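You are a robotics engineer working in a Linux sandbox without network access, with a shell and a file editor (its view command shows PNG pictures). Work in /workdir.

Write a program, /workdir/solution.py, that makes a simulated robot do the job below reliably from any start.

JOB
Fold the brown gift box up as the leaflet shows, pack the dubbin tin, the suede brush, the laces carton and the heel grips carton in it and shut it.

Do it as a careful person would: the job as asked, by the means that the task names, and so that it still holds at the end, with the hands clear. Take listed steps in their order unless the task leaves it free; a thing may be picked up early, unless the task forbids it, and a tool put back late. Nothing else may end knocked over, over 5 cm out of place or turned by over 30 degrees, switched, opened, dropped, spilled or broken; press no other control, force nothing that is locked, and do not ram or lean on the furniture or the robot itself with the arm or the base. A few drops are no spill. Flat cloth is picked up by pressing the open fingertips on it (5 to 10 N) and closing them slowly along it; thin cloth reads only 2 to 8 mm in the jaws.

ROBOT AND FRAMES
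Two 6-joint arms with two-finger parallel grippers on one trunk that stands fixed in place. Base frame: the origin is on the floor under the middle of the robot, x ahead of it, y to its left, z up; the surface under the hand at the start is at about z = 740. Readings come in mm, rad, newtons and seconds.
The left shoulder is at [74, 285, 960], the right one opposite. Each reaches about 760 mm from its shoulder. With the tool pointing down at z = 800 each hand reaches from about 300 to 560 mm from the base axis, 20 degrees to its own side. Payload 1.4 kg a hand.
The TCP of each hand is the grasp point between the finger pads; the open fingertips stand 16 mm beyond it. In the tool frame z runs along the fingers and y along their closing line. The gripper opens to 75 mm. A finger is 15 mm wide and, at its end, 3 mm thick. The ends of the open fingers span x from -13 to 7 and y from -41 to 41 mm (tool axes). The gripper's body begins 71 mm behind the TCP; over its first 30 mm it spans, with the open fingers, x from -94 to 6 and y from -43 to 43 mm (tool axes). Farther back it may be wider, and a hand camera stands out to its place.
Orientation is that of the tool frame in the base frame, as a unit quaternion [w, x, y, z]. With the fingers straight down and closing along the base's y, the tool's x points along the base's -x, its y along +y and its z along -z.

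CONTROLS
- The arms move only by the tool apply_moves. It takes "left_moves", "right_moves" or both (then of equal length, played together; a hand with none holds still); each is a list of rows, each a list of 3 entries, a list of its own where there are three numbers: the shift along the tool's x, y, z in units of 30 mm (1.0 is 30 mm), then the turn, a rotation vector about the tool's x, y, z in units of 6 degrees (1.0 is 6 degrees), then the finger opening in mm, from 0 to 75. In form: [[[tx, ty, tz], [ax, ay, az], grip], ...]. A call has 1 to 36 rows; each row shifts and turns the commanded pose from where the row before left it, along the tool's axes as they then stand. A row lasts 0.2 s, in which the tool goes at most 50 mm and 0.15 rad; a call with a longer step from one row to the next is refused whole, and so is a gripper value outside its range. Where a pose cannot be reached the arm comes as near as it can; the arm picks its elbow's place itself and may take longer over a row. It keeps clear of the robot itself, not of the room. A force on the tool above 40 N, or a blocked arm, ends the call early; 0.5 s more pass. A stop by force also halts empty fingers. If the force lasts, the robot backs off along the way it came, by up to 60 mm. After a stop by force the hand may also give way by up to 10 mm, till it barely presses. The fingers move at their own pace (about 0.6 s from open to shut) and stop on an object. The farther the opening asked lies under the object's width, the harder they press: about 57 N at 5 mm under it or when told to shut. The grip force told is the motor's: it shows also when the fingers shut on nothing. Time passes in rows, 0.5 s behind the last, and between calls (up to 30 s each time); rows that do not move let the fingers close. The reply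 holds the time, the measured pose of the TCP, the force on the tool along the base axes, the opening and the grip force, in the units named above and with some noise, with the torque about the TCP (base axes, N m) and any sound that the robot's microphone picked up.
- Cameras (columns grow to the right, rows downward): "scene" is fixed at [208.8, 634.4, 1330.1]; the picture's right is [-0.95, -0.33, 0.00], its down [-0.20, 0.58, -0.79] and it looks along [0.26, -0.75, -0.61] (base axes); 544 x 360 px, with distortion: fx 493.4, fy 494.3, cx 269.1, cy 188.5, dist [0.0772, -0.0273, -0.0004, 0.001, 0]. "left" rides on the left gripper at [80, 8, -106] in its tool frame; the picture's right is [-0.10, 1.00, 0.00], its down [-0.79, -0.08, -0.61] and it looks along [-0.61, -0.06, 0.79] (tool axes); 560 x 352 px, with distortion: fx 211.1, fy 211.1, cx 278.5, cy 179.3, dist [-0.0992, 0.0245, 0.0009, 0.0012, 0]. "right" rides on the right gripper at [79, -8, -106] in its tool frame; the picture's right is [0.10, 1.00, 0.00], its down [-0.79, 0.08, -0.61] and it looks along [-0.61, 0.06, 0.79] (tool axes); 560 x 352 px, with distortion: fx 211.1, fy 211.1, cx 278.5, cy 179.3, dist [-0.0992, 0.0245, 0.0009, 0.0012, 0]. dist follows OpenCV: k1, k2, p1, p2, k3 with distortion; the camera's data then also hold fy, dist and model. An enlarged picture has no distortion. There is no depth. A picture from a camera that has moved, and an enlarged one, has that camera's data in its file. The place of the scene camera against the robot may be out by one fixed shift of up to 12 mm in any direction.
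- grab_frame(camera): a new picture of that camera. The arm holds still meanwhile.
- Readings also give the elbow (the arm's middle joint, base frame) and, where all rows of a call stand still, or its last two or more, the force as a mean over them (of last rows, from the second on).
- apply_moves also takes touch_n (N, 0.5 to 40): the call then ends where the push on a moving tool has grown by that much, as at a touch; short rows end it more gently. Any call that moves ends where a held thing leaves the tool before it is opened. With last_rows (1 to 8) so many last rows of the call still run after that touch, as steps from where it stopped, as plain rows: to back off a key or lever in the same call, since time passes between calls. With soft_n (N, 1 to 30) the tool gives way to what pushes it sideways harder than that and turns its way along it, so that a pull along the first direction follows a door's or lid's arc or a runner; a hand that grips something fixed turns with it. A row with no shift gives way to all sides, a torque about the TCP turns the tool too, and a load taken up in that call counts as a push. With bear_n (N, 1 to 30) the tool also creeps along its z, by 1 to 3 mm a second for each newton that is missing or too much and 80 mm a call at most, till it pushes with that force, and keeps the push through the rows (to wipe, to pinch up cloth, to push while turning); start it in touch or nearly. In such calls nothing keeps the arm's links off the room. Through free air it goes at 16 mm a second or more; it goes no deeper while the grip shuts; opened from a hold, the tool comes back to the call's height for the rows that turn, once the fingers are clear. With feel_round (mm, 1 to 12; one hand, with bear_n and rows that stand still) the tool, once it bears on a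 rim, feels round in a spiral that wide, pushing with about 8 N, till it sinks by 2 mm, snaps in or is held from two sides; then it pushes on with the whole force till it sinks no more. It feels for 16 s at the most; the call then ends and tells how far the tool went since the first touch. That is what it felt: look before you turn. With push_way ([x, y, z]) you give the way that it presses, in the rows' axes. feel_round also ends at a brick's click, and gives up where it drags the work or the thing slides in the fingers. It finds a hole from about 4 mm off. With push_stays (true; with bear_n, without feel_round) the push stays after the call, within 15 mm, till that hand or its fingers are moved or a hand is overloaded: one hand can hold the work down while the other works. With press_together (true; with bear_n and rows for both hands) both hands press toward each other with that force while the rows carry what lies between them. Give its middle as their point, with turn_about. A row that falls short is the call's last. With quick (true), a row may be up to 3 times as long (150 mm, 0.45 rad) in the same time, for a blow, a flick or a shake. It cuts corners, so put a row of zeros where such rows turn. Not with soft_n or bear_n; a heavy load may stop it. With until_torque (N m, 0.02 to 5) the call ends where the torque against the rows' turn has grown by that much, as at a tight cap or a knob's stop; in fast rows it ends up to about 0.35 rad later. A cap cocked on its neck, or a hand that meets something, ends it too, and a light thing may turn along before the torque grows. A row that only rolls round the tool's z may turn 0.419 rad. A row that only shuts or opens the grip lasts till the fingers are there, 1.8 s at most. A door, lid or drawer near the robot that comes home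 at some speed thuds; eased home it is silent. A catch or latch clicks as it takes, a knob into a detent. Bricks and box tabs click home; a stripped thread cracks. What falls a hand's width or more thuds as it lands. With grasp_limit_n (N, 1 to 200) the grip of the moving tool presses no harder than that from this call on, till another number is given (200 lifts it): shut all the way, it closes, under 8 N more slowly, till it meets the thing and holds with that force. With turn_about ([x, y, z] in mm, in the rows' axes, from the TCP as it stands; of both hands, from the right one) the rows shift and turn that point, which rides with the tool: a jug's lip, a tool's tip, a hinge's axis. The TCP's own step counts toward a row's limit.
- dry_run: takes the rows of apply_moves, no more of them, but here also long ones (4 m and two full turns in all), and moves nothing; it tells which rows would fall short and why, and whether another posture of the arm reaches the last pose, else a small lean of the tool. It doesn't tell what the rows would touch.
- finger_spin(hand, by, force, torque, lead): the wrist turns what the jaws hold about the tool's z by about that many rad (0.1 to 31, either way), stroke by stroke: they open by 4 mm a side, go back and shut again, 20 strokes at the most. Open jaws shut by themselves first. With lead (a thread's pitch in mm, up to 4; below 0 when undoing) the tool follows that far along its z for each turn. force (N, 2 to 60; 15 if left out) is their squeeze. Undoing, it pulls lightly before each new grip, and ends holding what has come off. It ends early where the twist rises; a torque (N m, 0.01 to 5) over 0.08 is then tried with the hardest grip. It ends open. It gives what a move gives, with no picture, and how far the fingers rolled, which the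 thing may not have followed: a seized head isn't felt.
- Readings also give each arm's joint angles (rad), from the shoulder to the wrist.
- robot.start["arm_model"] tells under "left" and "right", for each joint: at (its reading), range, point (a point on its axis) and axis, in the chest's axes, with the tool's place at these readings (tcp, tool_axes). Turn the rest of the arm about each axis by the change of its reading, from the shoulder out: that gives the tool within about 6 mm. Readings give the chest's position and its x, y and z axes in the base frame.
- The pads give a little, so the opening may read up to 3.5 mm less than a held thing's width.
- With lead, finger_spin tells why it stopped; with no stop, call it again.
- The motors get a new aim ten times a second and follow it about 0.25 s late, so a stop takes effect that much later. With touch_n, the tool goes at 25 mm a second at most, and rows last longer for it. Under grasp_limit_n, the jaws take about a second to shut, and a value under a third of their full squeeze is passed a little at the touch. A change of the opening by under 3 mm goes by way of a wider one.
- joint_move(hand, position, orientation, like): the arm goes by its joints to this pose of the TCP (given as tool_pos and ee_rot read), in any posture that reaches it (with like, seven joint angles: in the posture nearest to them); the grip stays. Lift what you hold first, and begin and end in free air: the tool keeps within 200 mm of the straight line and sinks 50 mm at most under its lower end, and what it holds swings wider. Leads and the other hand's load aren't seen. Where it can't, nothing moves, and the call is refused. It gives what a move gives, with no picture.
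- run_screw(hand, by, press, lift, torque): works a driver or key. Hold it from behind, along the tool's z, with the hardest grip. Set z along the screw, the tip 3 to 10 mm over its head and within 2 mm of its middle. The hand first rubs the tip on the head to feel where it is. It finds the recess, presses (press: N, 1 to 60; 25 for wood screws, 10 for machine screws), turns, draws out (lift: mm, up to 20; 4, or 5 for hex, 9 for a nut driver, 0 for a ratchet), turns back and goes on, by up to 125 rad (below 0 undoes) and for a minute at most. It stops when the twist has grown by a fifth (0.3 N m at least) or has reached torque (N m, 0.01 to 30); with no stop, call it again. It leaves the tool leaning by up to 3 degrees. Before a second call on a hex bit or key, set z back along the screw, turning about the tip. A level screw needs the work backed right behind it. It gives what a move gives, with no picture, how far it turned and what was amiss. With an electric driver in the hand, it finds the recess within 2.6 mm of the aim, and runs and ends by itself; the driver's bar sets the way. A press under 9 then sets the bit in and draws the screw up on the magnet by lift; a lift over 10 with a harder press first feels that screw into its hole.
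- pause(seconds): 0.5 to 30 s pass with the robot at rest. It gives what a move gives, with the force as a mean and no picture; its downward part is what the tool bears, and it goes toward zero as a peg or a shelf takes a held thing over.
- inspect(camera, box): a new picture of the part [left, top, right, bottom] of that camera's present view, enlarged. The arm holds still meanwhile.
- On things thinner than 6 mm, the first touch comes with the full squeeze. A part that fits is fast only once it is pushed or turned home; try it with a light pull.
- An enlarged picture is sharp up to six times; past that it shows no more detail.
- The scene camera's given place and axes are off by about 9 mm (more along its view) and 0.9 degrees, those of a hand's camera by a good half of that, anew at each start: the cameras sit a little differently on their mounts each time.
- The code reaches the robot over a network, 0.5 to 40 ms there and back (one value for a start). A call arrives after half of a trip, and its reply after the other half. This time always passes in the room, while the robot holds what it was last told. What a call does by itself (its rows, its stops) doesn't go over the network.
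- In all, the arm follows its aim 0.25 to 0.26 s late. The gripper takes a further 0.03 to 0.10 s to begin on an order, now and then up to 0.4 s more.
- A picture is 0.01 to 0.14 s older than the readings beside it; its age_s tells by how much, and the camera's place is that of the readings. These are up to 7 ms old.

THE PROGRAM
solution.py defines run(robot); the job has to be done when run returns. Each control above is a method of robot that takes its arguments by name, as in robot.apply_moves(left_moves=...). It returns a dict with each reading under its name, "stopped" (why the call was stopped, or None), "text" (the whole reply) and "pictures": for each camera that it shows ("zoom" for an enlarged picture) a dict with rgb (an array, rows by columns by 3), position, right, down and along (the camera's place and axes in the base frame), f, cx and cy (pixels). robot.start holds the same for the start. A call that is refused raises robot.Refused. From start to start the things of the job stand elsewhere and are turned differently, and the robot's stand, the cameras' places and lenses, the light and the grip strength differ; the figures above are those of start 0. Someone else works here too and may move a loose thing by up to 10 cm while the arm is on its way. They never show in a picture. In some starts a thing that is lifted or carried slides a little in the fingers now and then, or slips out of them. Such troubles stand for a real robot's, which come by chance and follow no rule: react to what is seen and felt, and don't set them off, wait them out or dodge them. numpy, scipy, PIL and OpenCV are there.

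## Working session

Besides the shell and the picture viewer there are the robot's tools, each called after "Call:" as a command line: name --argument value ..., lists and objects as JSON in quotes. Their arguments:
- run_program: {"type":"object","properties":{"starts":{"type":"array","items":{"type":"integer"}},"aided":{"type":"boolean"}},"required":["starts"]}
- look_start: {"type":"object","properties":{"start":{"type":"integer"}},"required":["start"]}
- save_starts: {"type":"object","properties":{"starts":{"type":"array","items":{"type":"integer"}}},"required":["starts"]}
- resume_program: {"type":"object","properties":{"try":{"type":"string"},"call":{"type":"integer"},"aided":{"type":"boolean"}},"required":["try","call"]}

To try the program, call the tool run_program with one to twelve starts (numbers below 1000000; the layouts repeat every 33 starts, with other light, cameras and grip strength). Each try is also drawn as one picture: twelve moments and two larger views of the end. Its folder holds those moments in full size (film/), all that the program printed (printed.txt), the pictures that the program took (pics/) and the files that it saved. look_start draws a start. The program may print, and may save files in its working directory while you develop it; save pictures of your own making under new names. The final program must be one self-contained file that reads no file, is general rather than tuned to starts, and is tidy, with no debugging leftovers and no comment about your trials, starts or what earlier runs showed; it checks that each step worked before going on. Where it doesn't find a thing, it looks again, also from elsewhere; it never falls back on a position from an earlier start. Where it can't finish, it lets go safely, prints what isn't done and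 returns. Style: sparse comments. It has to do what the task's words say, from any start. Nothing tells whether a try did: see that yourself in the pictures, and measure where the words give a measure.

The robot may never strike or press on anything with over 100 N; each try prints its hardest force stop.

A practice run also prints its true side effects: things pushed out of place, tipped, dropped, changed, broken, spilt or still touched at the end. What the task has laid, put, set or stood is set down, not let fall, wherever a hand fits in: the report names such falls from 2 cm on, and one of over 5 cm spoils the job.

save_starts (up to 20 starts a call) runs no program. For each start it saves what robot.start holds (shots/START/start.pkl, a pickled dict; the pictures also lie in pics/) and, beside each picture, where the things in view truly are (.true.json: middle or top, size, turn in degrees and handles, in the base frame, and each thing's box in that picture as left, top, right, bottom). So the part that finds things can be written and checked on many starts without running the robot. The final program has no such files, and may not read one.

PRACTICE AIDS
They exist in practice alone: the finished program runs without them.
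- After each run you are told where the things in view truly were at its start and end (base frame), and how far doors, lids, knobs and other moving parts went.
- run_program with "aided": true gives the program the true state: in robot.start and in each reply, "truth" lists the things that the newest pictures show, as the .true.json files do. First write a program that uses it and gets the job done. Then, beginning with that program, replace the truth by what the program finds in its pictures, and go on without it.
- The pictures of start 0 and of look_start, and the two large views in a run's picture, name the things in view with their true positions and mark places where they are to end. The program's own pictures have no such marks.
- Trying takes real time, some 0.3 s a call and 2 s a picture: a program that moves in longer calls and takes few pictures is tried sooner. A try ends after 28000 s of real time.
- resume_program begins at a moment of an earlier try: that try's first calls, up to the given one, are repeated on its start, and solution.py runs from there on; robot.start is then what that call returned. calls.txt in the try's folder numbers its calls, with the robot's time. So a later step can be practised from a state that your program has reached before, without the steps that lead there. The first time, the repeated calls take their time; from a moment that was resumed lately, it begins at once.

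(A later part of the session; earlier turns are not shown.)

Call:
run_program --starts '[165,191,164,167,184,171,170,178,173,194,179,190]' --aided true

```text
start 165: the program ran to its end; ended at 2328 s after 1058 calls; force stops 7, the hardest at 40 N; side effects: gift is still touched; gift inner is still touched; picture: runs/084_start165/film.png
truly, at the start (base frame, mm): brown gift box middle [367.0, -118.0, 741.0], turned -68.0 degrees; dubbin tin middle [206.0, 142.0, 751.0], turned -173.0 degrees; brown gift box inside top [369.0, -118.0, 743.0], turned -68.0 degrees; suede brush middle [353.0, 160.0, 753.0], turned -151.0 degrees; laces carton middle [397.0, -375.0, 749.0], turned -166.0 degrees; heel grips carton middle [220.0, -340.0, 749.0], turned -87.0 degrees; brown gift box right front ear middle [329.0, -267.0, 741.0], turned to -0.0 degrees (shut 90.0, open 0.0); brown gift box left side middle [321.0, -4.0, 741.0], turned to 0.0 degrees (shut 90.0, open 0.0); brown gift box wall top middle [262.0, -161.0, 741.0], turned to -0.0 degrees (shut 90.0, open 0.0); brown gift box left front ear middle [237.0, -39.0, 741.0], turned to -0.0 degrees (shut 90.0, open 0.0); brown gift box front wall middle [285.0, -152.0, 741.0], turned to -0.0 degrees (shut 90.0, open 0.0); brown gift box inner wall middle [239.0, -170.0, 741.0], turned to 0.0 degrees (shut 90.0, open 0.0); brown gift box right side middle [414.0, -233.0, 741.0], turned to 0.0 degrees (shut 90.0, open 0.0); brown gift box left back ear middle [404.0, 29.0, 741.0], turned to 0.0 degrees (shut 90.0, open 0.0); brown gift box right back ear middle [496.0, -199.0, 741.0], turned to 0.0 degrees (shut 90.0, open 0.0); brown gift box left lid wing middle [488.0, 52.0, 741.0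], turned to 0.0 degrees (shut 90.0, open 0.0)
truly, at the end (base frame, mm): brown gift box middle [419.0, 26.0, 741.0], turned 167.0 degrees; dubbin tin middle [206.0, 142.0, 751.0], turned -173.0 degrees; brown gift box inside top [418.0, 25.0, 743.0], turned 167.0 degrees; suede brush middle [421.0, 216.0, 753.0], turned 177.0 degrees; laces carton middle [397.0, -375.0, 749.0], turned -166.0 degrees; heel grips carton middle [220.0, -340.0, 749.0], turned -87.0 degrees; brown gift box front wall middle [434.0, 93.0, 763.0], turned to 88.8 degrees (shut 90.0, open 0.0); brown gift box inner wall middle [431.0, 81.0, 768.0], turned to 103.3 degrees (shut 90.0, open 0.0); brown gift box wall top middle [433.0, 90.0, 786.0], turned to 60.8 degrees (shut 90.0, open 0.0); brown gift box back wall middle [399.0, -61.0, 742.0], turned to 0.3 degrees (shut 90.0, open 0.0); brown gift box right front ear middle [360.0, 106.0, 764.0], turned to 89.4 degrees (shut 90.0, open 0.0); brown gift box right back ear middle [327.0, -21.0, 764.0], turned to 83.4 degrees (shut 90.0, open 0.0); brown gift box left back ear middle [480.0, -57.0, 764.0], turned to 81.5 degrees (shut 90.0, open 0.0); brown gift box left front ear middle [507.0, 72.0, 764.0], turned to 89.4 degrees (shut 90.0, open 0.0); brown gift box right side middle [319.0, 49.0, 763.0], turned to 87.1 degrees (shut 90.0, open 0.0); brown gift box lid middle [380.0, -142.0, 742.0], turned to -0.3 degrees (shut 90.0, open 0.0)
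truly, parts that move: brown gift box right front ear turns from 90 (shut) to 0 (open) degrees: -0 at the start, -12.8 to 141.2 on the way, 89.4 at the end; brown gift box left side turns from 90 (shut) to 0 (open) degrees: 0 at the start, 0 to 139.9 on the way, 84 at the end; brown gift box wall top turns from 90 (shut) to 0 (open) degrees: -0 at the start, -0.2 to 78.7 on the way, 60.8 at the end; brown gift box left front ear turns from 90 (shut) to 0 (open) degrees: -0 at the start, -11.6 to 139.5 on the way, 89.4 at the end; brown gift box front wall turns from 90 (shut) to 0 (open) degrees: -0 at the start, -1.8 to 98.4 on the way, 88.8 at the end; brown gift box inner wall turns from 90 (shut) to 0 (open) degrees: 0 at the start, -0.2 to 115.2 on the way, 103.3 at the end; brown gift box right side turns from 90 (shut) to 0 (open) degrees: 0 at the start, 0 to 140.5 on the way, 87.1 at the end; brown gift box left back ear turns from 90 (shut) to 0 (open) degrees: 0 at the start, -11.6 to 139.9 on the way, 81.5 at the end
TROUBLE in roll-front-wall-over 1055 RuntimeError('time')

start 191: the program ran to its end; ended at 1881 s after 999 calls; force stops 2, the hardest at 40 N; side effects: none; picture: runs/084_start191/film.png
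truly, at the start (base frame, mm): brown gift box middle [333.0, -115.0, 741.0], turned 131.0 degrees; dubbin tin middle [196.0, 86.0, 751.0], turned -36.0 degrees; brown gift box inside top [332.0, -117.0, 743.0], turned 131.0 degrees; suede brush middle [342.0, 179.0, 753.0], turned 11.0 degrees; laces carton middle [412.0, -417.0, 749.0], turned 113.0 degrees; heel grips carton middle [548.0, -384.0, 749.0], turned 53.0 degrees; brown gift box left lid wing middle [273.0, -316.0, 741.0], turned to 0.0 degrees (shut 90.0, open 0.0); brown gift box right front ear middle [322.0, 37.0, 741.0], turned to -0.0 degrees (shut 90.0, open 0.0); brown gift box right side middle [253.0, -22.0, 741.0], turned to 0.0 degrees (shut 90.0, open 0.0); brown gift box left back ear middle [345.0, -266.0, 741.0], turned to 0.0 degrees (shut 90.0, open 0.0); brown gift box lid middle [201.0, -228.0, 741.0], turned to -0.0 degrees (shut 90.0, open 0.0); brown gift box back wall middle [265.0, -174.0, 741.0], turned to -0.0 degrees (shut 90.0, open 0.0); brown gift box lid flap middle [141.0, -280.0, 741.0], turned to 0.0 degrees (shut 90.0, open 0.0); brown gift box right back ear middle [186.0, -80.0, 741.0], turned to 0.0 degrees (shut 90.0, open 0.0); brown gift box left side middle [413.0, -209.0, 741.0], turned to 0.0 degrees (shut 90.0, open 0.0); brown gift box front wall middle [401.0, -57.0, 741.0], turned to -0.0 degrees (shut 90.0, open 0.0)
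truly, at the end (base frame, mm): brown gift box middle [390.0, -43.0, 741.0], turned 173.0 degrees; dubbin tin middle [339.0, -20.0, 754.0], turned -74.0 degrees; brown gift box inside top [389.0, -44.0, 743.0], turned 173.0 degrees; suede brush middle [433.0, -20.0, 756.0], turned -6.0 degrees; laces carton middle [340.0, -69.0, 752.0], turned 175.0 degrees; heel grips carton middle [426.0, -77.0, 752.0], turned -5.0 degrees; skate wheel middle [242.0, 277.0, 776.0], turned 0.0 degrees; yellow cone cushion middle [323.0, 317.0, 754.0], turned -90.0 degrees; thumb nut middle [323.0, 262.0, 756.0], turned -90.0 degrees; parts board middle [363.0, 317.0, 759.0], turned -90.0 degrees; cushion washer middle [388.0, 372.0, 760.0], turned -90.0 degrees; cushion washer middle [388.0, 317.0, 760.0], turned -90.0 degrees; toe stop middle [385.0, 262.0, 769.0], turned -90.0 degrees; red skate truck middle [464.0, 317.0, 771.0], turned -90.0 degrees; brown gift box right back ear middle [305.0, -98.0, 763.0], turned to 89.3 degrees (shut 90.0, open 0.0); brown gift box back wall middle [382.0, -111.0, 763.0], turned to 86.7 degrees (shut 90.0, open 0.0)
truly, parts that move: brown gift box left lid wing turns from 90 (shut) to 0 (open) degrees: 0 at the start, 0 to 151.2 on the way, 88.1 at the end; brown gift box right front ear turns from 90 (shut) to 0 (open) degrees: -0 at the start, -9.9 to 143.4 on the way, 89.5 at the end; brown gift box right side turns from 90 (shut) to 0 (open) degrees: 0 at the start, 0 to 139.1 on the way, 89.1 at the end; brown gift box left back ear turns from 90 (shut) to 0 (open) degrees: 0 at the start, -11.5 to 139.6 on the way, 89.3 at the end; brown gift box lid turns from 90 (shut) to 0 (open) degrees: -0 at the start, -0.2 to 89.6 on the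 way, 89.6 at the end; brown gift box back wall turns from 90 (shut) to 0 (open) degrees: -0 at the start, -0.8 to 90.6 on the way, 86.7 at the end; brown gift box lid flap turns from 90 (shut) to 0 (open) degrees: 0 at the start, 0 to 110.8 on the way, 88.9 at the end; brown gift box right back ear turns from 90 (shut) to 0 (open) degrees: 0 at the start, -9.9 to 143.3 on the way, 89.3 at the end
ALL DONE 999 2571

start 164: the program ran to its end; ended at 1449 s after 750 calls; force stops 2, the hardest at 40 N; side effects: none; picture: runs/084_start164/film.png
truly, at the start (base frame, mm): brown gift box middle [447.0, -130.0, 741.0], turned -77.0 degrees; dubbin tin middle [362.0, 111.0, 751.0], turned 128.0 degrees; suede brush middle [521.0, 172.0, 753.0], turned 3.0 degrees; laces carton middle [552.0, -444.0, 749.0], turned -10.0 degrees; heel grips carton middle [334.0, -438.0, 749.0], turned 42.0 degrees; brown gift box left front ear middle [330.0, -31.0, 741.0], turned to -0.0 degrees (shut 90.0, open 0.0); brown gift box left side middle [419.0, -10.0, 741.0], turned to 0.0 degrees (shut 90.0, open 0.0); brown gift box right front ear middle [387.0, -270.0, 741.0], turned to -0.0 degrees (shut 90.0, open 0.0); brown gift box inner wall middle [313.0, -162.0, 741.0], turned to 0.0 degrees (shut 90.0, open 0.0); brown gift box wall top middle [336.0, -156.0, 741.0], turned to -0.0 degrees (shut 90.0, open 0.0); brown gift box front wall middle [360.0, -150.0, 741.0], turned to -0.0 degrees (shut 90.0, open 0.0); skate wheel middle [342.0, 277.0, 776.0], turned 0.0 degrees; brown gift box right side middle [476.0, -249.0, 741.0], turned to 0.0 degrees (shut 90.0, open 0.0); brown gift box left back ear middle [505.0, 10.0, 741.0], turned to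 0.0 degrees (shut 90.0, open 0.0); thumb nut middle [423.0, 262.0, 756.0], turned -90.0 degrees; toe stop middle [485.0, 262.0, 769.0], turned -90.0 degrees
truly, at the end (base frame, mm): brown gift box middle [398.0, -47.0, 741.0], turned 168.0 degrees; dubbin tin middle [349.0, -17.0, 754.0], turned 86.0 degrees; brown gift box inside top [398.0, -48.0, 743.0], turned 168.0 degrees; suede brush middle [437.0, -29.0, 756.0], turned -13.0 degrees; laces carton middle [347.0, -73.0, 752.0], turned -12.0 degrees; heel grips carton middle [428.0, -90.0, 752.0], turned 167.0 degrees; skate wheel middle [342.0, 357.0, 776.0], turned 0.0 degrees; skate wheel middle [342.0, 277.0, 776.0], turned 0.0 degrees; yellow cone cushion middle [423.0, 317.0, 754.0], turned -90.0 degrees; blue barrel cushion middle [423.0, 372.0, 754.0], turned -90.0 degrees; thumb nut middle [423.0, 262.0, 756.0], turned -90.0 degrees; parts board middle [463.0, 317.0, 759.0], turned -90.0 degrees; toe stop middle [485.0, 262.0, 769.0], turned -90.0 degrees; cushion washer middle [488.0, 317.0, 760.0], turned -90.0 degrees; cushion washer middle [488.0, 372.0, 760.0], turned -90.0 degrees; brown gift box back wall middle [384.0, -114.0, 763.0], turned to 87.2 degrees (shut 90.0, open 0.0)
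truly, parts that move: brown gift box left front ear turns from 90 (shut) to 0 (open) degrees: -0 at the start, -11.3 to 125.5 on the way, 89.5 at the end; brown gift box left side turns from 90 (shut) to 0 (open) degrees: 0 at the start, 0 to 139.7 on the way, 89.7 at the end; brown gift box right front ear turns from 90 (shut) to 0 (open) degrees: -0 at the start, -9.8 to 144.4 on the way, 89.5 at the end; brown gift box inner wall turns from 90 (shut) to 0 (open) degrees: 0 at the start, -0.2 to 109.6 on the way, 87.3 at the end; brown gift box wall top turns from 90 (shut) to 0 (open) degrees: -0 at the start, -0.3 to 97.7 on the way, 91.7 at the end; brown gift box front wall turns from 90 (shut) to 0 (open) degrees: -0 at the start, -2.8 to 95.5 on the way, 89.3 at the end; brown gift box right side turns from 90 (shut) to 0 (open) degrees: 0 at the start, 0 to 139 on the way, 89.7 at the end; brown gift box left back ear turns from 90 (shut) to 0 (open) degrees: 0 at the start, -11.2 to 138.1 on the way, 89.3 at the end
ALL DONE 750 2095

start 167: the program ran to its end; ended at 1556 s after 813 calls; force stops 3, the hardest at 40 N; side effects: none; picture: runs/084_start167/film.png
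truly, at the start (base frame, mm): brown gift box middle [529.0, 11.0, 741.0], turned 100.0 degrees; dubbin tin middle [568.0, 205.0, 751.0], turned 102.0 degrees; brown gift box inside top [528.0, 11.0, 743.0], turned 100.0 degrees; suede brush middle [381.0, 218.0, 753.0], turned -1.0 degrees; laces carton middle [486.0, -385.0, 749.0], turned 43.0 degrees; heel grips carton middle [382.0, -383.0, 749.0], turned -152.0 degrees; brown gift box left lid wing middle [374.0, -130.0, 741.0], turned to 0.0 degrees (shut 90.0, open 0.0); brown gift box left back ear middle [462.0, -125.0, 741.0], turned to 0.0 degrees (shut 90.0, open 0.0); brown gift box lid middle [358.0, -18.0, 741.0], turned to 0.0 degrees (shut 90.0, open 0.0); brown gift box lid flap middle [280.0, -31.0, 741.0], turned to -0.0 degrees (shut 90.0, open 0.0); brown gift box right lid wing middle [337.0, 93.0, 741.0], turned to 0.0 degrees (shut 90.0, open 0.0); brown gift box back wall middle [441.0, -4.0, 741.0], turned to -0.0 degrees (shut 90.0, open 0.0); brown gift box left side middle [550.0, -110.0, 741.0], turned to 0.0 degrees (shut 90.0, open 0.0); brown gift box right back ear middle [421.0, 118.0, 741.0], turned to 0.0 degrees (shut 90.0, open 0.0); brown gift box left front ear middle [640.0, -95.0, 741.0], turned to -0.0 degrees (shut 90.0, open 0.0); brown gift box right side middle [509.0, 133.0, 741.0], turned to 0.0 degrees (shut 90.0, open 0.0)
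truly, at the end (base frame, mm): brown gift box middle [450.0, -29.0, 741.0], turned 171.0 degrees; dubbin tin middle [398.0, -5.0, 754.0], turned 60.0 degrees; brown gift box inside top [450.0, -31.0, 743.0], turned 171.0 degrees; suede brush middle [495.0, -10.0, 756.0], turned -10.0 degrees; skate wheel middle [392.0, 327.0, 776.0], turned 0.0 degrees; skate wheel middle [392.0, 407.0, 776.0], turned 0.0 degrees; yellow cone cushion middle [473.0, 367.0, 754.0], turned -90.0 degrees; thumb nut middle [473.0, 312.0, 756.0], turned -90.0 degrees; blue barrel cushion middle [473.0, 422.0, 754.0], turned -90.0 degrees; parts board middle [513.0, 367.0, 759.0], turned -90.0 degrees; brown gift box right back ear middle [364.0, -81.0, 763.0], turned to 89.3 degrees (shut 90.0, open 0.0); toe stop middle [535.0, 312.0, 769.0], turned -90.0 degrees; cushion washer middle [538.0, 367.0, 760.0], turned -90.0 degrees; cushion washer middle [538.0, 422.0, 760.0], turned -90.0 degrees; brown gift box back wall middle [439.0, -97.0, 763.0], turned to 87.3 degrees (shut 90.0, open 0.0); brown gift box right lid wing middle [353.0, -19.0, 765.0], turned to 87.5 degrees (shut 90.0, open 0.0)
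truly, parts that move: brown gift box left lid wing turns from 90 (shut) to 0 (open) degrees: 0 at the start, 0 to 156.4 on the way, 91.3 at the end; brown gift box left back ear turns from 90 (shut) to 0 (open) degrees: 0 at the start, -8.2 to 140.4 on the way, 89.3 at the end; brown gift box lid turns from 90 (shut) to 0 (open) degrees: 0 at the start, -0.4 to 95.7 on the way, 95.7 at the end; brown gift box lid flap turns from 90 (shut) to 0 (open) degrees: -0 at the start, -0 to 118.2 on the way, 83.8 at the end; brown gift box right lid wing turns from 90 (shut) to 0 (open) degrees: 0 at the start, 0 to 141.9 on the way, 87.5 at the end; brown gift box back wall turns from 90 (shut) to 0 (open) degrees: -0 at the start, -1.1 to 90.6 on the way, 87.3 at the end; brown gift box left side turns from 90 (shut) to 0 (open) degrees: 0 at the start, 0 to 138.3 on the way, 89.7 at the end; brown gift box right back ear turns from 90 (shut) to 0 (open) degrees: 0 at the start, -8 to 143.3 on the way, 89.3 at the end
ALL DONE 813 2251

start 184: the program ran to its end; ended at 1616 s after 826 calls; force stops 0; side effects: none; picture: runs/084_start184/film.png
truly, at the start (base frame, mm): brown gift box middle [490.0, -194.0, 741.0], turned -5.0 degrees; dubbin tin middle [630.0, 124.0, 751.0], turned 20.0 degrees; brown gift box inside top [490.0, -192.0, 743.0], turned -5.0 degrees; suede brush middle [402.0, 135.0, 753.0], turned 39.0 degrees; laces carton middle [365.0, -421.0, 749.0], turned 116.0 degrees; heel grips carton middle [582.0, -402.0, 749.0], turned 9.0 degrees; brown gift box left front ear middle [360.0, -275.0, 741.0], turned to -0.0 degrees (shut 90.0, open 0.0); brown gift box left side middle [367.0, -184.0, 741.0], turned to 0.0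 degrees (shut 90.0, open 0.0); brown gift box left lid wing middle [392.0, -10.0, 741.0], turned to 0.0 degrees (shut 90.0, open 0.0); brown gift box left back ear middle [375.0, -96.0, 741.0], turned to 0.0 degrees (shut 90.0, open 0.0); brown gift box front wall middle [483.0, -283.0, 741.0], turned to -0.0 degrees (shut 90.0, open 0.0); brown gift box wall top middle [481.0, -308.0, 741.0], turned to -0.0 degrees (shut 90.0, open 0.0); brown gift box inner wall middle [479.0, -332.0, 741.0], turned to 0.0 degrees (shut 90.0, open 0.0); brown gift box back wall middle [497.0, -105.0, 741.0], turned to -0.0 degrees (shut 90.0, open 0.0); brown gift box lid middle [504.0, -21.0, 741.0], turned to -0.0 degrees (shut 90.0, open 0.0); brown gift box lid flap middle [511.0, 58.0, 741.0], turned to 0.0 degrees (shut 90.0, open 0.0)
truly, at the end (base frame, mm): brown gift box middle [430.0, -15.0, 741.0], turned 175.0 degrees; dubbin tin middle [377.0, -5.0, 754.0], turned -47.0 degrees; brown gift box inside top [430.0, -17.0, 743.0], turned 175.0 degrees; suede brush middle [471.0, 3.0, 756.0], turned -6.0 degrees; heel grips carton middle [465.0, -53.0, 752.0], turned -5.0 degrees; skate wheel middle [392.0, 327.0, 776.0], turned 0.0 degrees; thumb nut middle [473.0, 312.0, 756.0], turned -90.0 degrees; yellow cone cushion middle [473.0, 367.0, 754.0], turned -90.0 degrees; parts board middle [513.0, 367.0, 759.0], turned -90.0 degrees; brown gift box right back ear middle [347.0, -72.0, 763.0], turned to 89.3 degrees (shut 90.0, open 0.0); toe stop middle [535.0, 312.0, 769.0], turned -90.0 degrees; cushion washer middle [538.0, 367.0, 760.0], turned -90.0 degrees; cushion washer middle [538.0, 422.0, 760.0], turned -90.0 degrees; brown gift box back wall middle [424.0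, -83.0, 763.0], turned to 86.7 degrees (shut 90.0, open 0.0); brown gift box right front ear middle [362.0, 56.0, 763.0], turned to 89.5 degrees (shut 90.0, open 0.0); brown gift box right lid wing middle [333.0, -9.0, 772.0], turned to 87.6 degrees (shut 90.0, open 0.0)
truly, parts that move: brown gift box left front ear turns from 90 (shut) to 0 (open) degrees: -0 at the start, -14.3 to 150.7 on the way, 89.5 at the end; brown gift box left side turns from 90 (shut) to 0 (open) degrees: 0 at the start, 0 to 141.2 on the way, 89.4 at the end; brown gift box left lid wing turns from 90 (shut) to 0 (open) degrees: 0 at the start, 0 to 149 on the way, 87.4 at the end; brown gift box left back ear turns from 90 (shut) to 0 (open) degrees: 0 at the start, -14.3 to 140.2 on the way, 89.3 at the end; brown gift box front wall turns from 90 (shut) to 0 (open) degrees: -0 at the start, -1.4 to 103.8 on the way, 89.3 at the end; brown gift box wall top turns from 90 (shut) to 0 (open) degrees: -0 at the start, -0.4 to 98.3 on the way, 92.2 at the end; brown gift box inner wall turns from 90 (shut) to 0 (open) degrees: 0 at the start, 0 to 110.6 on the way, 86.9 at the end; brown gift box back wall turns from 90 (shut) to 0 (open) degrees: -0 at the start, -1.3 to 90.6 on the way, 86.7 at the end
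ALL DONE 826 2281

start 171: the program ran to its end; ended at 1483 s after 754 calls; force stops 0; side effects: none; picture: runs/084_start171/film.png
truly, at the start (base frame, mm): brown gift box middle [420.0, -76.0, 741.0], turned -69.0 degrees; dubbin tin middle [352.0, 140.0, 751.0], turned -108.0 degrees; brown gift box inside top [422.0, -75.0, 743.0], turned -69.0 degrees; suede brush middle [625.0, 228.0, 753.0], turned 65.0 degrees; laces carton middle [377.0, -354.0, 749.0], turned 65.0 degrees; heel grips carton middle [508.0, -269.0, 749.0], turned 80.0 degrees; skate wheel middle [342.0, 457.0, 776.0], turned 0.0 degrees; skate wheel middle [342.0, 377.0, 776.0], turned 0.0 degrees; blue barrel cushion middle [423.0, 472.0, 754.0], turned -90.0 degrees; brown gift box right front ear middle [380.0, -224.0, 741.0], turned to -0.0 degrees (shut 90.0, open 0.0); brown gift box front wall middle [337.0, -109.0, 741.0], turned to -0.0 degrees (shut 90.0, open 0.0); brown gift box wall top middle [314.0, -118.0, 741.0], turned to -0.0 degrees (shut 90.0, open 0.0); yellow cone cushion middle [423.0, 417.0, 754.0], turned -90.0 degrees; brown gift box inner wall middle [291.0, -127.0, 741.0], turned to 0.0 degrees (shut 90.0, open 0.0); cushion washer middle [488.0, 472.0, 760.0], turned -90.0 degrees; thumb nut middle [423.0, 362.0, 756.0], turned -90.0 degrees
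truly, at the end (base frame, mm): brown gift box middle [420.0, 22.0, 741.0], turned 170.0 degrees; dubbin tin middle [375.0, 50.0, 754.0], turned -118.0 degrees; brown gift box inside top [420.0, 20.0, 743.0], turned 170.0 degrees; suede brush middle [471.0, 38.0, 756.0], turned -11.0 degrees; heel grips carton middle [456.0, -20.0, 752.0], turned -11.0 degrees; skate wheel middle [342.0, 377.0, 776.0], turned 0.0 degrees; skate wheel middle [342.0, 457.0, 776.0], turned 0.0 degrees; thumb nut middle [423.0, 362.0, 756.0], turned -90.0 degrees; yellow cone cushion middle [423.0, 417.0, 754.0], turned -90.0 degrees; blue barrel cushion middle [423.0, 472.0, 754.0], turned -90.0 degrees; toe stop middle [485.0, 362.0, 769.0], turned -90.0 degrees; parts board middle [463.0, 417.0, 759.0], turned -90.0 degrees; cushion washer middle [488.0, 417.0, 760.0], turned -90.0 degrees; brown gift box right front ear middle [358.0, 98.0, 763.0], turned to 89.5 degrees (shut 90.0, open 0.0); cushion washer middle [488.0, 472.0, 760.0], turned -90.0 degrees; brown gift box wall top middle [431.0, 85.0, 785.0], turned to 89.9 degrees (shut 90.0, open 0.0)
truly, parts that move: brown gift box right front ear turns from 90 (shut) to 0 (open) degrees: -0 at the start, -12.9 to 145.3 on the way, 89.5 at the end; brown gift box front wall turns from 90 (shut) to 0 (open) degrees: -0 at the start, -7.7 to 100.9 on the way, 89.3 at the end; brown gift box wall top turns from 90 (shut) to 0 (open) degrees: -0 at the start, -0.4 to 97.1 on the way, 89.9 at the end; brown gift box inner wall turns from 90 (shut) to 0 (open) degrees: 0 at the start, -0.2 to 110.3 on the way, 89.1 at the end; brown gift box right side turns from 90 (shut) to 0 (open) degrees: 0 at the start, 0 to 141.4 on the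 way, 89.5 at the end; brown gift box left back ear turns from 90 (shut) to 0 (open) degrees: 0 at the start, -14.3 to 138.6 on the way, 89.3 at the end; brown gift box left lid wing turns from 90 (shut) to 0 (open) degrees: 0 at the start, 0 to 161.3 on the way, 94.6 at the end; brown gift box right back ear turns from 90 (shut) to 0 (open) degrees: 0 at the start, -12.9 to 142.7 on the way, 89.3 at the end
ALL DONE 754 2073

start 170: the program ran to its end; ended at 1911 s after 1051 calls; force stops 1, the hardest at 40 N; side effects: none; picture: runs/084_start170/film.png
truly, at the start (base frame, mm): brown gift box middle [339.0, -106.0, 741.0], turned -96.0 degrees; dubbin tin middle [208.0, 100.0, 751.0], turned 80.0 degrees; brown gift box inside top [341.0, -106.0, 743.0], turned -96.0 degrees; suede brush middle [339.0, 124.0, 753.0], turned -13.0 degrees; laces carton middle [310.0, -318.0, 749.0], turned -164.0 degrees; heel grips carton middle [412.0, -336.0, 749.0], turned 19.0 degrees; brown gift box left front ear middle [262.0, 26.0, 741.0], turned to -0.0 degrees (shut 90.0, open 0.0); brown gift box left side middle [352.0, 16.0, 741.0], turned to 0.0 degrees (shut 90.0, open 0.0); brown gift box right side middle [326.0, -229.0, 741.0], turned to 0.0 degrees (shut 90.0, open 0.0); brown gift box right front ear middle [235.0, -219.0, 741.0], turned to -0.0 degrees (shut 90.0, open 0.0); brown gift box front wall middle [250.0, -97.0, 741.0], turned to -0.0 degrees (shut 90.0, open 0.0); brown gift box wall top middle [225.0, -94.0, 741.0], turned to -0.0 degrees (shut 90.0, open 0.0); brown gift box inner wall middle [201.0, -91.0, 741.0], turned to 0.0 degrees (shut 90.0, open 0.0); brown gift box right back ear middle [414.0, -238.0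, 741.0], turned to 0.0 degrees (shut 90.0, open 0.0); brown gift box left back ear middle [440.0, 6.0, 741.0], turned to 0.0 degrees (shut 90.0, open 0.0); brown gift box back wall middle [428.0, -116.0, 741.0], turned to -0.0 degrees (shut 90.0, open 0.0)
truly, at the end (base frame, mm): brown gift box middle [410.0, 7.0, 741.0], turned 168.0 degrees; dubbin tin middle [363.0, 33.0, 754.0], turned 67.0 degrees; brown gift box inside top [410.0, 5.0, 743.0], turned 168.0 degrees; suede brush middle [456.0, 29.0, 756.0], turned -16.0 degrees; laces carton middle [361.0, -18.0, 752.0], turned 167.0 degrees; skate wheel middle [242.0, 327.0, 776.0], turned 0.0 degrees; skate wheel middle [242.0, 407.0, 776.0], turned 0.0 degrees; thumb nut middle [323.0, 312.0, 756.0], turned -90.0 degrees; yellow cone cushion middle [323.0, 367.0, 754.0], turned -90.0 degrees; blue barrel cushion middle [323.0, 422.0, 754.0], turned -90.0 degrees; toe stop middle [385.0, 312.0, 769.0], turned -90.0 degrees; parts board middle [363.0, 367.0, 759.0], turned -90.0 degrees; cushion washer middle [388.0, 367.0, 760.0], turned -90.0 degrees; red skate truck middle [464.0, 367.0, 771.0], turned -90.0 degrees; brown gift box right front ear middle [351.0, 86.0, 763.0], turned to 89.5 degrees (shut 90.0, open 0.0); brown gift box wall top middle [424.0, 70.0, 785.0], turned to 89.9 degrees (shut 90.0, open 0.0)
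truly, parts that move: brown gift box left front ear turns from 90 (shut) to 0 (open) degrees: -0 at the start, -13.4 to 138.8 on the way, 89.5 at the end; brown gift box left side turns from 90 (shut) to 0 (open) degrees: 0 at the start, 0 to 140.8 on the way, 89.7 at the end; brown gift box right side turns from 90 (shut) to 0 (open) degrees: 0 at the start, 0 to 139.9 on the way, 89.7 at the end; brown gift box right front ear turns from 90 (shut) to 0 (open) degrees: -0 at the start, -11.6 to 143 on the way, 89.5 at the end; brown gift box front wall turns from 90 (shut) to 0 (open) degrees: -0 at the start, -1.2 to 97 on the way, 89.3 at the end; brown gift box wall top turns from 90 (shut) to 0 (open) degrees: -0 at the start, -0.4 to 98.7 on the way, 89.9 at the end; brown gift box inner wall turns from 90 (shut) to 0 (open) degrees: 0 at the start, -1.4 to 110.7 on the way, 89.1 at the end; brown gift box right back ear turns from 90 (shut) to 0 (open) degrees: 0 at the start, -11.6 to 142.3 on the way, 89.4 at the end
ALL DONE 1051 2673

start 178: the program ran to its end; ended at 1389 s after 737 calls; force stops 0; side effects: none; picture: runs/084_start178/film.png
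truly, at the start (base frame, mm): brown gift box middle [352.0, -33.0, 741.0], turned -97.0 degrees; dubbin tin middle [263.0, 154.0, 751.0], turned -15.0 degrees; brown gift box inside top [354.0, -33.0, 743.0], turned -97.0 degrees; suede brush middle [250.0, 269.0, 753.0], turned 5.0 degrees; laces carton middle [269.0, -244.0, 749.0], turned -139.0 degrees; heel grips carton middle [205.0, -330.0, 749.0], turned 94.0 degrees; brown gift box left front ear middle [277.0, 100.0, 741.0], turned to -0.0 degrees (shut 90.0, open 0.0); brown gift box left side middle [368.0, 89.0, 741.0], turned to 0.0 degrees (shut 90.0, open 0.0); brown gift box front wall middle [264.0, -22.0, 741.0], turned to -0.0 degrees (shut 90.0, open 0.0); brown gift box left back ear middle [456.0, 78.0, 741.0], turned to 0.0 degrees (shut 90.0, open 0.0); brown gift box wall top middle [239.0, -19.0, 741.0], turned to 0.0 degrees (shut 90.0, open 0.0); brown gift box right side middle [337.0, -155.0, 741.0], turned to 0.0 degrees (shut 90.0, open 0.0); brown gift box right front ear middle [246.0, -144.0, 741.0], turned to 0.0 degrees (shut 90.0, open 0.0); brown gift box inner wall middle [215.0, -16.0, 741.0], turned to 0.0 degrees (shut 90.0, open 0.0); brown gift box back wall middle [441.0, -44.0, 741.0], turned to 0.0 degrees (shut 90.0, open 0.0); brown gift box right back ear middle [425.0, -166.0, 741.0], turned to 0.0 degrees (shut 90.0, open 0.0)
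truly, at the end (base frame, mm): brown gift box middle [400.0, 16.0, 741.0], turned 170.0 degrees; dubbin tin middle [348.0, 48.0, 754.0], turned -27.0 degrees; brown gift box inside top [400.0, 14.0, 743.0], turned 170.0 degrees; suede brush middle [436.0, 38.0, 756.0], turned -11.0 degrees; laces carton middle [357.0, -11.0, 752.0], turned 169.0 degrees; heel grips carton middle [431.0, -23.0, 752.0], turned 170.0 degrees; skate wheel middle [242.0, 377.0, 776.0], turned 0.0 degrees; thumb nut middle [323.0, 362.0, 756.0], turned -90.0 degrees; toe stop middle [385.0, 362.0, 769.0], turned -90.0 degrees; parts board middle [363.0, 417.0, 759.0], turned -90.0 degrees; cushion washer middle [388.0, 417.0, 760.0], turned -90.0 degrees; cushion washer middle [388.0, 472.0, 760.0], turned -90.0 degrees; red skate truck middle [464.0, 417.0, 771.0], turned -90.0 degrees; brown gift box right front ear middle [338.0, 92.0, 763.0], turned to 89.5 degrees (shut 90.0, open 0.0); brown gift box wall top middle [411.0, 80.0, 784.0], turned to 91.6 degrees (shut 90.0, open 0.0); brown gift box front wall middle [412.0, 83.0, 763.0], turned to 89.3 degrees (shut 90.0, open 0.0)
truly, parts that move: brown gift box left front ear turns from 90 (shut) to 0 (open) degrees: -0 at the start, -17.9 to 138.7 on the way, 89.5 at the end; brown gift box left side turns from 90 (shut) to 0 (open) degrees: 0 at the start, 0 to 142.3 on the way, 89.5 at the end; brown gift box front wall turns from 90 (shut) to 0 (open) degrees: -0 at the start, -2.2 to 98.7 on the way, 89.3 at the end; brown gift box left back ear turns from 90 (shut) to 0 (open) degrees: 0 at the start, -17.9 to 139.1 on the way, 89.5 at the end; brown gift box wall top turns from 90 (shut) to 0 (open) degrees: 0 at the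 start, -0.4 to 98 on the way, 91.6 at the end; brown gift box right side turns from 90 (shut) to 0 (open) degrees: 0 at the start, 0 to 139.7 on the way, 89.5 at the end; brown gift box right front ear turns from 90 (shut) to 0 (open) degrees: 0 at the start, -11.2 to 141.1 on the way, 89.5 at the end; brown gift box inner wall turns from 90 (shut) to 0 (open) degrees: 0 at the start, 0 to 110.7 on the way, 87.5 at the end
ALL DONE 737 2049

start 173: the program ran to its end; ended at 1050 s after 537 calls; force stops 0; side effects: none; picture: runs/084_start173/film.png
truly, at the start (base frame, mm): brown gift box middle [491.0, -52.0, 741.0], turned -114.0 degrees; dubbin tin middle [548.0, 265.0, 751.0], turned -113.0 degrees; brown gift box inside top [492.0, -52.0, 743.0], turned -114.0 degrees; suede brush middle [343.0, 126.0, 753.0], turned -96.0 degrees; laces carton middle [432.0, -267.0, 749.0], turned -87.0 degrees; heel grips carton middle [474.0, -380.0, 749.0], turned -24.0 degrees; brown gift box inner wall middle [364.0, 5.0, 741.0], turned to 0.0 degrees (shut 90.0, open 0.0); brown gift box wall top middle [386.0, -5.0, 741.0], turned to -0.0 degrees (shut 90.0, open 0.0); brown gift box front wall middle [409.0, -15.0, 741.0], turned to -0.0 degrees (shut 90.0, open 0.0); brown gift box left front ear middle [457.0, 98.0, 741.0], turned to -0.0 degrees (shut 90.0, open 0.0); brown gift box right front ear middle [357.0, -127.0, 741.0], turned to -0.0 degrees (shut 90.0, open 0.0); brown gift box right side middle [441.0, -164.0, 741.0], turned to 0.0 degrees (shut 90.0, open 0.0); brown gift box left side middle [541.0, 61.0, 741.0], turned to 0.0 degrees (shut 90.0, open 0.0); skate wheel middle [392.0, 377.0, 776.0], turned 0.0 degrees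; brown gift box right back ear middle [522.0, -200.0, 741.0], turned to 0.0 degrees (shut 90.0, open 0.0); thumb nut middle [473.0, 362.0, 756.0], turned -90.0 degrees
truly, at the end (base frame, mm): brown gift box middle [382.0, 63.0, 742.0], turned 85.0 degrees; dubbin tin middle [548.0, 265.0, 751.0], turned -113.0 degrees; brown gift box inside top [381.0, 63.0, 743.0], turned 85.0 degrees; suede brush middle [397.0, 245.0, 753.0], turned 2.0 degrees; laces carton middle [387.0, -316.0, 749.0], turned -178.0 degrees; heel grips carton middle [474.0, -380.0, 749.0], turned -24.0 degrees; brown gift box wall top middle [447.0, 57.0, 786.0], turned to 75.4 degrees (shut 90.0, open 0.0); brown gift box inner wall middle [443.0, 57.0, 765.0], turned to 103.3 degrees (shut 90.0, open 0.0); brown gift box front wall middle [450.0, 57.0, 763.0], turned to 89.5 degrees (shut 90.0, open 0.0); brown gift box right front ear middle [453.0, 132.0, 764.0], turned to 89.5 degrees (shut 90.0, open 0.0); brown gift box right side middle [391.0, 164.0, 763.0], turned to 88.4 degrees (shut 90.0, open 0.0); brown gift box right back ear middle [323.0, 146.0, 764.0], turned to 84.7 degrees (shut 90.0, open 0.0); brown gift box left side middle [373.0, -39.0, 763.0], turned to 88.4 degrees (shut 90.0, open 0.0); brown gift box back wall middle [293.0, 71.0, 741.0], turned to -0.5 degrees (shut 90.0, open 0.0); brown gift box left back ear middle [308.0, -9.0, 764.0], turned to 82.0 degrees (shut 90.0, open 0.0); brown gift box lid middle [210.0, 78.0, 740.0], turned to -0.9 degrees (shut 90.0, open 0.0)
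truly, parts that move: brown gift box inner wall turns from 90 (shut) to 0 (open) degrees: 0 at the start, 0 to 110 on the way, 103.3 at the end; brown gift box wall top turns from 90 (shut) to 0 (open) degrees: -0 at the start, -0.4 to 98.1 on the way, 75.4 at the end; brown gift box front wall turns from 90 (shut) to 0 (open) degrees: -0 at the start, -1.9 to 95.5 on the way, 89.5 at the end; brown gift box left front ear turns from 90 (shut) to 0 (open) degrees: -0 at the start, -8.9 to 138.5 on the way, 89.5 at the end; brown gift box right front ear turns from 90 (shut) to 0 (open) degrees: -0 at the start, -12.2 to 142.3 on the way, 89.5 at the end; brown gift box right side turns from 90 (shut) to 0 (open) degrees: 0 at the start, 0 to 140.2 on the way, 88.4 at the end; brown gift box left side turns from 90 (shut) to 0 (open) degrees: 0 at the start, 0 to 138.6 on the way, 88.4 at the end; brown gift box right back ear turns from 90 (shut) to 0 (open) degrees: 0 at the start, -12.2 to 143.4 on the way, 84.7 at the end
TROUBLE in roll-front-wall-over 534 Trouble('gave up')

start 194: the program ran to its end; ended at 1473 s after 777 calls; force stops 0; side effects: none; picture: runs/084_start194/film.png
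truly, at the start (base frame, mm): brown gift box middle [465.0, -61.0, 741.0], turned -50.0 degrees; dubbin tin middle [602.0, 204.0, 751.0], turned 146.0 degrees; brown gift box inside top [466.0, -60.0, 743.0], turned -50.0 degrees; suede brush middle [406.0, 162.0, 753.0], turned 13.0 degrees; laces carton middle [696.0, -178.0, 749.0], turned 58.0 degrees; heel grips carton middle [506.0, -279.0, 749.0], turned -134.0 degrees; skate wheel middle [392.0, 457.0, 776.0], turned 0.0 degrees; brown gift box inner wall middle [359.0, -150.0, 741.0], turned to 0.0 degrees (shut 90.0, open 0.0); skate wheel middle [392.0, 377.0, 776.0], turned 0.0 degrees; brown gift box wall top middle [377.0, -135.0, 741.0], turned to -0.0 degrees (shut 90.0, open 0.0); brown gift box front wall middle [396.0, -119.0, 741.0], turned to -0.0 degrees (shut 90.0, open 0.0); brown gift box left front ear middle [316.0, -26.0, 741.0], turned to -0.0 degrees (shut 90.0, open 0.0); brown gift box right front ear middle [474.0, -214.0, 741.0], turned to -0.0 degrees (shut 90.0, open 0.0); blue barrel cushion middle [473.0, 472.0, 754.0], turned -90.0 degrees; yellow cone cushion middle [473.0, 417.0, 754.0], turned -90.0 degrees; brown gift box left side middle [385.0, 33.0, 741.0], turned to 0.0 degrees (shut 90.0, open 0.0)
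truly, at the end (base frame, mm): brown gift box middle [422.0, 35.0, 741.0], turned 170.0 degrees; dubbin tin middle [375.0, 67.0, 754.0], turned 106.0 degrees; brown gift box inside top [422.0, 33.0, 743.0], turned 170.0 degrees; suede brush middle [470.0, 60.0, 756.0], turned -11.0 degrees; heel grips carton middle [451.0, -1.0, 752.0], turned 169.0 degrees; skate wheel middle [392.0, 377.0, 776.0], turned 0.0 degrees; skate wheel middle [392.0, 457.0, 776.0], turned 0.0 degrees; thumb nut middle [473.0, 362.0, 756.0], turned -90.0 degrees; yellow cone cushion middle [473.0, 417.0, 754.0], turned -90.0 degrees; brown gift box right front ear middle [360.0, 111.0, 763.0], turned to 89.5 degrees (shut 90.0, open 0.0); blue barrel cushion middle [473.0, 472.0, 754.0], turned -90.0 degrees; toe stop middle [535.0, 362.0, 769.0], turned -90.0 degrees; parts board middle [513.0, 417.0, 759.0], turned -90.0 degrees; brown gift box right side middle [322.0, 52.0, 763.0], turned to 89.7 degrees (shut 90.0, open 0.0); brown gift box wall top middle [433.0, 98.0, 785.0], turned to 89.9 degrees (shut 90.0, open 0.0); brown gift box right lid wing middle [325.0, 46.0, 765.0], turned to 88.9 degrees (shut 90.0, open 0.0)
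truly, parts that move: brown gift box inner wall turns from 90 (shut) to 0 (open) degrees: 0 at the start, 0 to 113.2 on the way, 89.2 at the end; brown gift box wall top turns from 90 (shut) to 0 (open) degrees: -0 at the start, -0.3 to 98.6 on the way, 89.9 at the end; brown gift box front wall turns from 90 (shut) to 0 (open) degrees: -0 at the start, -2.3 to 93.8 on the way, 89.3 at the end; brown gift box left front ear turns from 90 (shut) to 0 (open) degrees: -0 at the start, -19.4 to 138.2 on the way, 89.5 at the end; brown gift box right front ear turns from 90 (shut) to 0 (open) degrees: -0 at the start, -20.8 to 142.7 on the way, 89.5 at the end; brown gift box left side turns from 90 (shut) to 0 (open) degrees: 0 at the start, 0 to 142.8 on the way, 89.7 at the end; brown gift box left back ear turns from 90 (shut) to 0 (open) degrees: 0 at the start, -19.4 to 140.5 on the way, 89.4 at the end; brown gift box left lid wing turns from 90 (shut) to 0 (open) degrees: 0 at the start, 0 to 151.3 on the way, 87.8 at the end
ALL DONE 777 2135

start 179: the program ran to its end; ended at 1470 s after 781 calls; force stops 0; side effects: none; picture: runs/084_start179/film.png
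truly, at the start (base frame, mm): brown gift box middle [464.0, -114.0, 741.0], turned 72.0 degrees; dubbin tin middle [354.0, 204.0, 751.0], turned 62.0 degrees; brown gift box inside top [462.0, -113.0, 743.0], turned 72.0 degrees; suede brush middle [554.0, 106.0, 753.0], turned 33.0 degrees; laces carton middle [398.0, -344.0, 749.0], turned -140.0 degrees; heel grips carton middle [279.0, -286.0, 749.0], turned -49.0 degrees; brown gift box right lid wing middle [332.0, 49.0, 741.0], turned to 0.0 degrees (shut 90.0, open 0.0); brown gift box lid flap middle [224.0, -34.0, 741.0], turned to 0.0 degrees (shut 90.0, open 0.0); brown gift box left back ear middle [341.0, -203.0, 741.0], turned to 0.0 degrees (shut 90.0, open 0.0); brown gift box left side middle [425.0, -231.0, 741.0], turned to 0.0 degrees (shut 90.0, open 0.0); brown gift box lid middle [299.0, -59.0, 741.0], turned to -0.0 degrees (shut 90.0, open 0.0); brown gift box right back ear middle [418.0, 31.0, 741.0], turned to 0.0 degrees (shut 90.0, open 0.0); brown gift box left front ear middle [512.0, -259.0, 741.0], turned to -0.0 degrees (shut 90.0, open 0.0); brown gift box left lid wing middle [261.0, -166.0, 741.0], turned to 0.0 degrees (shut 90.0, open 0.0); brown gift box back wall middle [379.0, -86.0, 741.0], turned to -0.0 degrees (shut 90.0, open 0.0); brown gift box right side middle [503.0, 3.0, 741.0], turned to 0.0 degrees (shut 90.0, open 0.0)
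truly, at the end (base frame, mm): brown gift box middle [391.0, -19.0, 741.0], turned 172.0 degrees; dubbin tin middle [340.0, 11.0, 754.0], turned 20.0 degrees; brown gift box inside top [391.0, -20.0, 743.0], turned 172.0 degrees; suede brush middle [432.0, 12.0, 756.0], turned -10.0 degrees; laces carton middle [343.0, -49.0, 752.0], turned 173.0 degrees; heel grips carton middle [418.0, -54.0, 752.0], turned -8.0 degrees; skate wheel middle [292.0, 327.0, 776.0], turned 0.0 degrees; thumb nut middle [373.0, 312.0, 756.0], turned -90.0 degrees; yellow cone cushion middle [373.0, 367.0, 754.0], turned -90.0 degrees; toe stop middle [435.0, 312.0, 769.0], turned -90.0 degrees; parts board middle [413.0, 367.0, 759.0], turned -90.0 degrees; cushion washer middle [438.0, 367.0, 760.0], turned -90.0 degrees; red skate truck middle [514.0, 367.0, 771.0], turned -90.0 degrees; brown gift box right back ear middle [306.0, -72.0, 763.0], turned to 89.2 degrees (shut 90.0, open 0.0); brown gift box back wall middle [382.0, -87.0, 763.0], turned to 86.5 degrees (shut 90.0, open 0.0); brown gift box right front ear middle [326.0, 55.0, 763.0], turned to 89.5 degrees (shut 90.0, open 0.0)
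truly, parts that move: brown gift box right lid wing turns from 90 (shut) to 0 (open) degrees: 0 at the start, 0 to 150.1 on the way, 87.5 at the end; brown gift box lid flap turns from 90 (shut) to 0 (open) degrees: 0 at the start, 0 to 115.2 on the way, 89.8 at the end; brown gift box left back ear turns from 90 (shut) to 0 (open) degrees: 0 at the start, -13.2 to 139.7 on the way, 89.2 at the end; brown gift box left side turns from 90 (shut) to 0 (open) degrees: 0 at the start, 0 to 140.7 on the way, 89.1 at the end; brown gift box lid turns from 90 (shut) to 0 (open) degrees: -0 at the start, -0.3 to 90.4 on the way, 87.8 at the end; brown gift box right back ear turns from 90 (shut) to 0 (open) degrees: 0 at the start, -6.3 to 142.8 on the way, 89.2 at the end; brown gift box left front ear turns from 90 (shut) to 0 (open) degrees: -0 at the start, -13.3 to 140.5 on the way, 89.5 at the end; brown gift box left lid wing turns from 90 (shut) to 0 (open) degrees: 0 at the start, 0 to 154.2 on the way, 88.9 at the end
ALL DONE 781 2067

start 190: the program ran to its end; ended at 1451 s after 771 calls; force stops 0; side effects: none; picture: runs/084_start190/film.png
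truly, at the start (base frame, mm): brown gift box middle [505.0, 16.0, 741.0], turned 87.0 degrees; dubbin tin middle [329.0, 230.0, 751.0], turned -77.0 degrees; brown gift box inside top [504.0, 16.0, 743.0], turned 87.0 degrees; suede brush middle [440.0, 247.0, 753.0], turned 95.0 degrees; laces carton middle [365.0, -201.0, 749.0], turned -66.0 degrees; heel grips carton middle [446.0, -261.0, 749.0], turned 160.0 degrees; brown gift box right lid wing middle [335.0, 138.0, 741.0], turned to 0.0 degrees (shut 90.0, open 0.0); brown gift box left lid wing middle [324.0, -88.0, 741.0], turned to 0.0 degrees (shut 90.0, open 0.0); brown gift box lid middle [332.0, 25.0, 741.0], turned to -0.0 degrees (shut 90.0, open 0.0); brown gift box lid flap middle [253.0, 29.0, 741.0], turned to -0.0 degrees (shut 90.0, open 0.0); brown gift box right back ear middle [423.0, 143.0, 741.0], turned to 0.0 degrees (shut 90.0, open 0.0); brown gift box left back ear middle [411.0, -102.0, 741.0], turned to 0.0 degrees (shut 90.0, open 0.0); brown gift box back wall middle [416.0, 20.0, 741.0], turned to -0.0 degrees (shut 90.0, open 0.0); brown gift box right side middle [512.0, 139.0, 741.0], turned to 0.0 degrees (shut 90.0, open 0.0); skate wheel middle [342.0, 377.0, 776.0], turned 0.0 degrees; brown gift box left side middle [499.0, -107.0, 741.0], turned to 0.0 degrees (shut 90.0, open 0.0)
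truly, at the end (base frame, mm): brown gift box middle [401.0, 38.0, 741.0], turned 169.0 degrees; dubbin tin middle [352.0, 69.0, 754.0], turned -117.0 degrees; brown gift box inside top [401.0, 36.0, 743.0], turned 169.0 degrees; suede brush middle [450.0, 62.0, 756.0], turned 169.0 degrees; heel grips carton middle [437.0, 3.0, 752.0], turned 170.0 degrees; skate wheel middle [342.0, 377.0, 776.0], turned 0.0 degrees; thumb nut middle [423.0, 362.0, 756.0], turned -90.0 degrees; yellow cone cushion middle [423.0, 417.0, 754.0], turned -90.0 degrees; toe stop middle [485.0, 362.0, 769.0], turned -90.0 degrees; brown gift box right front ear middle [339.0, 115.0, 763.0], turned to 89.5 degrees (shut 90.0, open 0.0); parts board middle [463.0, 417.0, 759.0], turned -90.0 degrees; cushion washer middle [488.0, 417.0, 760.0], turned -90.0 degrees; cushion washer middle [488.0, 472.0, 760.0], turned -90.0 degrees; brown gift box wall top middle [413.0, 101.0, 785.0], turned to 90.2 degrees (shut 90.0, open 0.0); brown gift box right side middle [301.0, 56.0, 763.0], turned to 89.2 degrees (shut 90.0, open 0.0); brown gift box front wall middle [413.0, 104.0, 763.0], turned to 89.3 degrees (shut 90.0, open 0.0)
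truly, parts that move: brown gift box right lid wing turns from 90 (shut) to 0 (open) degrees: 0 at the start, 0 to 160.1 on the way, 93.3 at the end; brown gift box left lid wing turns from 90 (shut) to 0 (open) degrees: 0 at the start, 0 to 146.1 on the way, 87.4 at the end; brown gift box lid turns from 90 (shut) to 0 (open) degrees: -0 at the start, -0.3 to 93.4 on the way, 93.4 at the end; brown gift box lid flap turns from 90 (shut) to 0 (open) degrees: -0 at the start, -0 to 112.4 on the way, 86.1 at the end; brown gift box right back ear turns from 90 (shut) to 0 (open) degrees: 0 at the start, -10.1 to 142.6 on the way, 89.3 at the end; brown gift box left back ear turns from 90 (shut) to 0 (open) degrees: 0 at the start, -11 to 139.7 on the way, 89.3 at the end; brown gift box back wall turns from 90 (shut) to 0 (open) degrees: -0 at the start, -0.5 to 90.6 on the way, 87.1 at the end; brown gift box right side turns from 90 (shut) to 0 (open) degrees: 0 at the start, 0 to 139.2 on the way, 89.2 at the end
ALL DONE 771 2073
```

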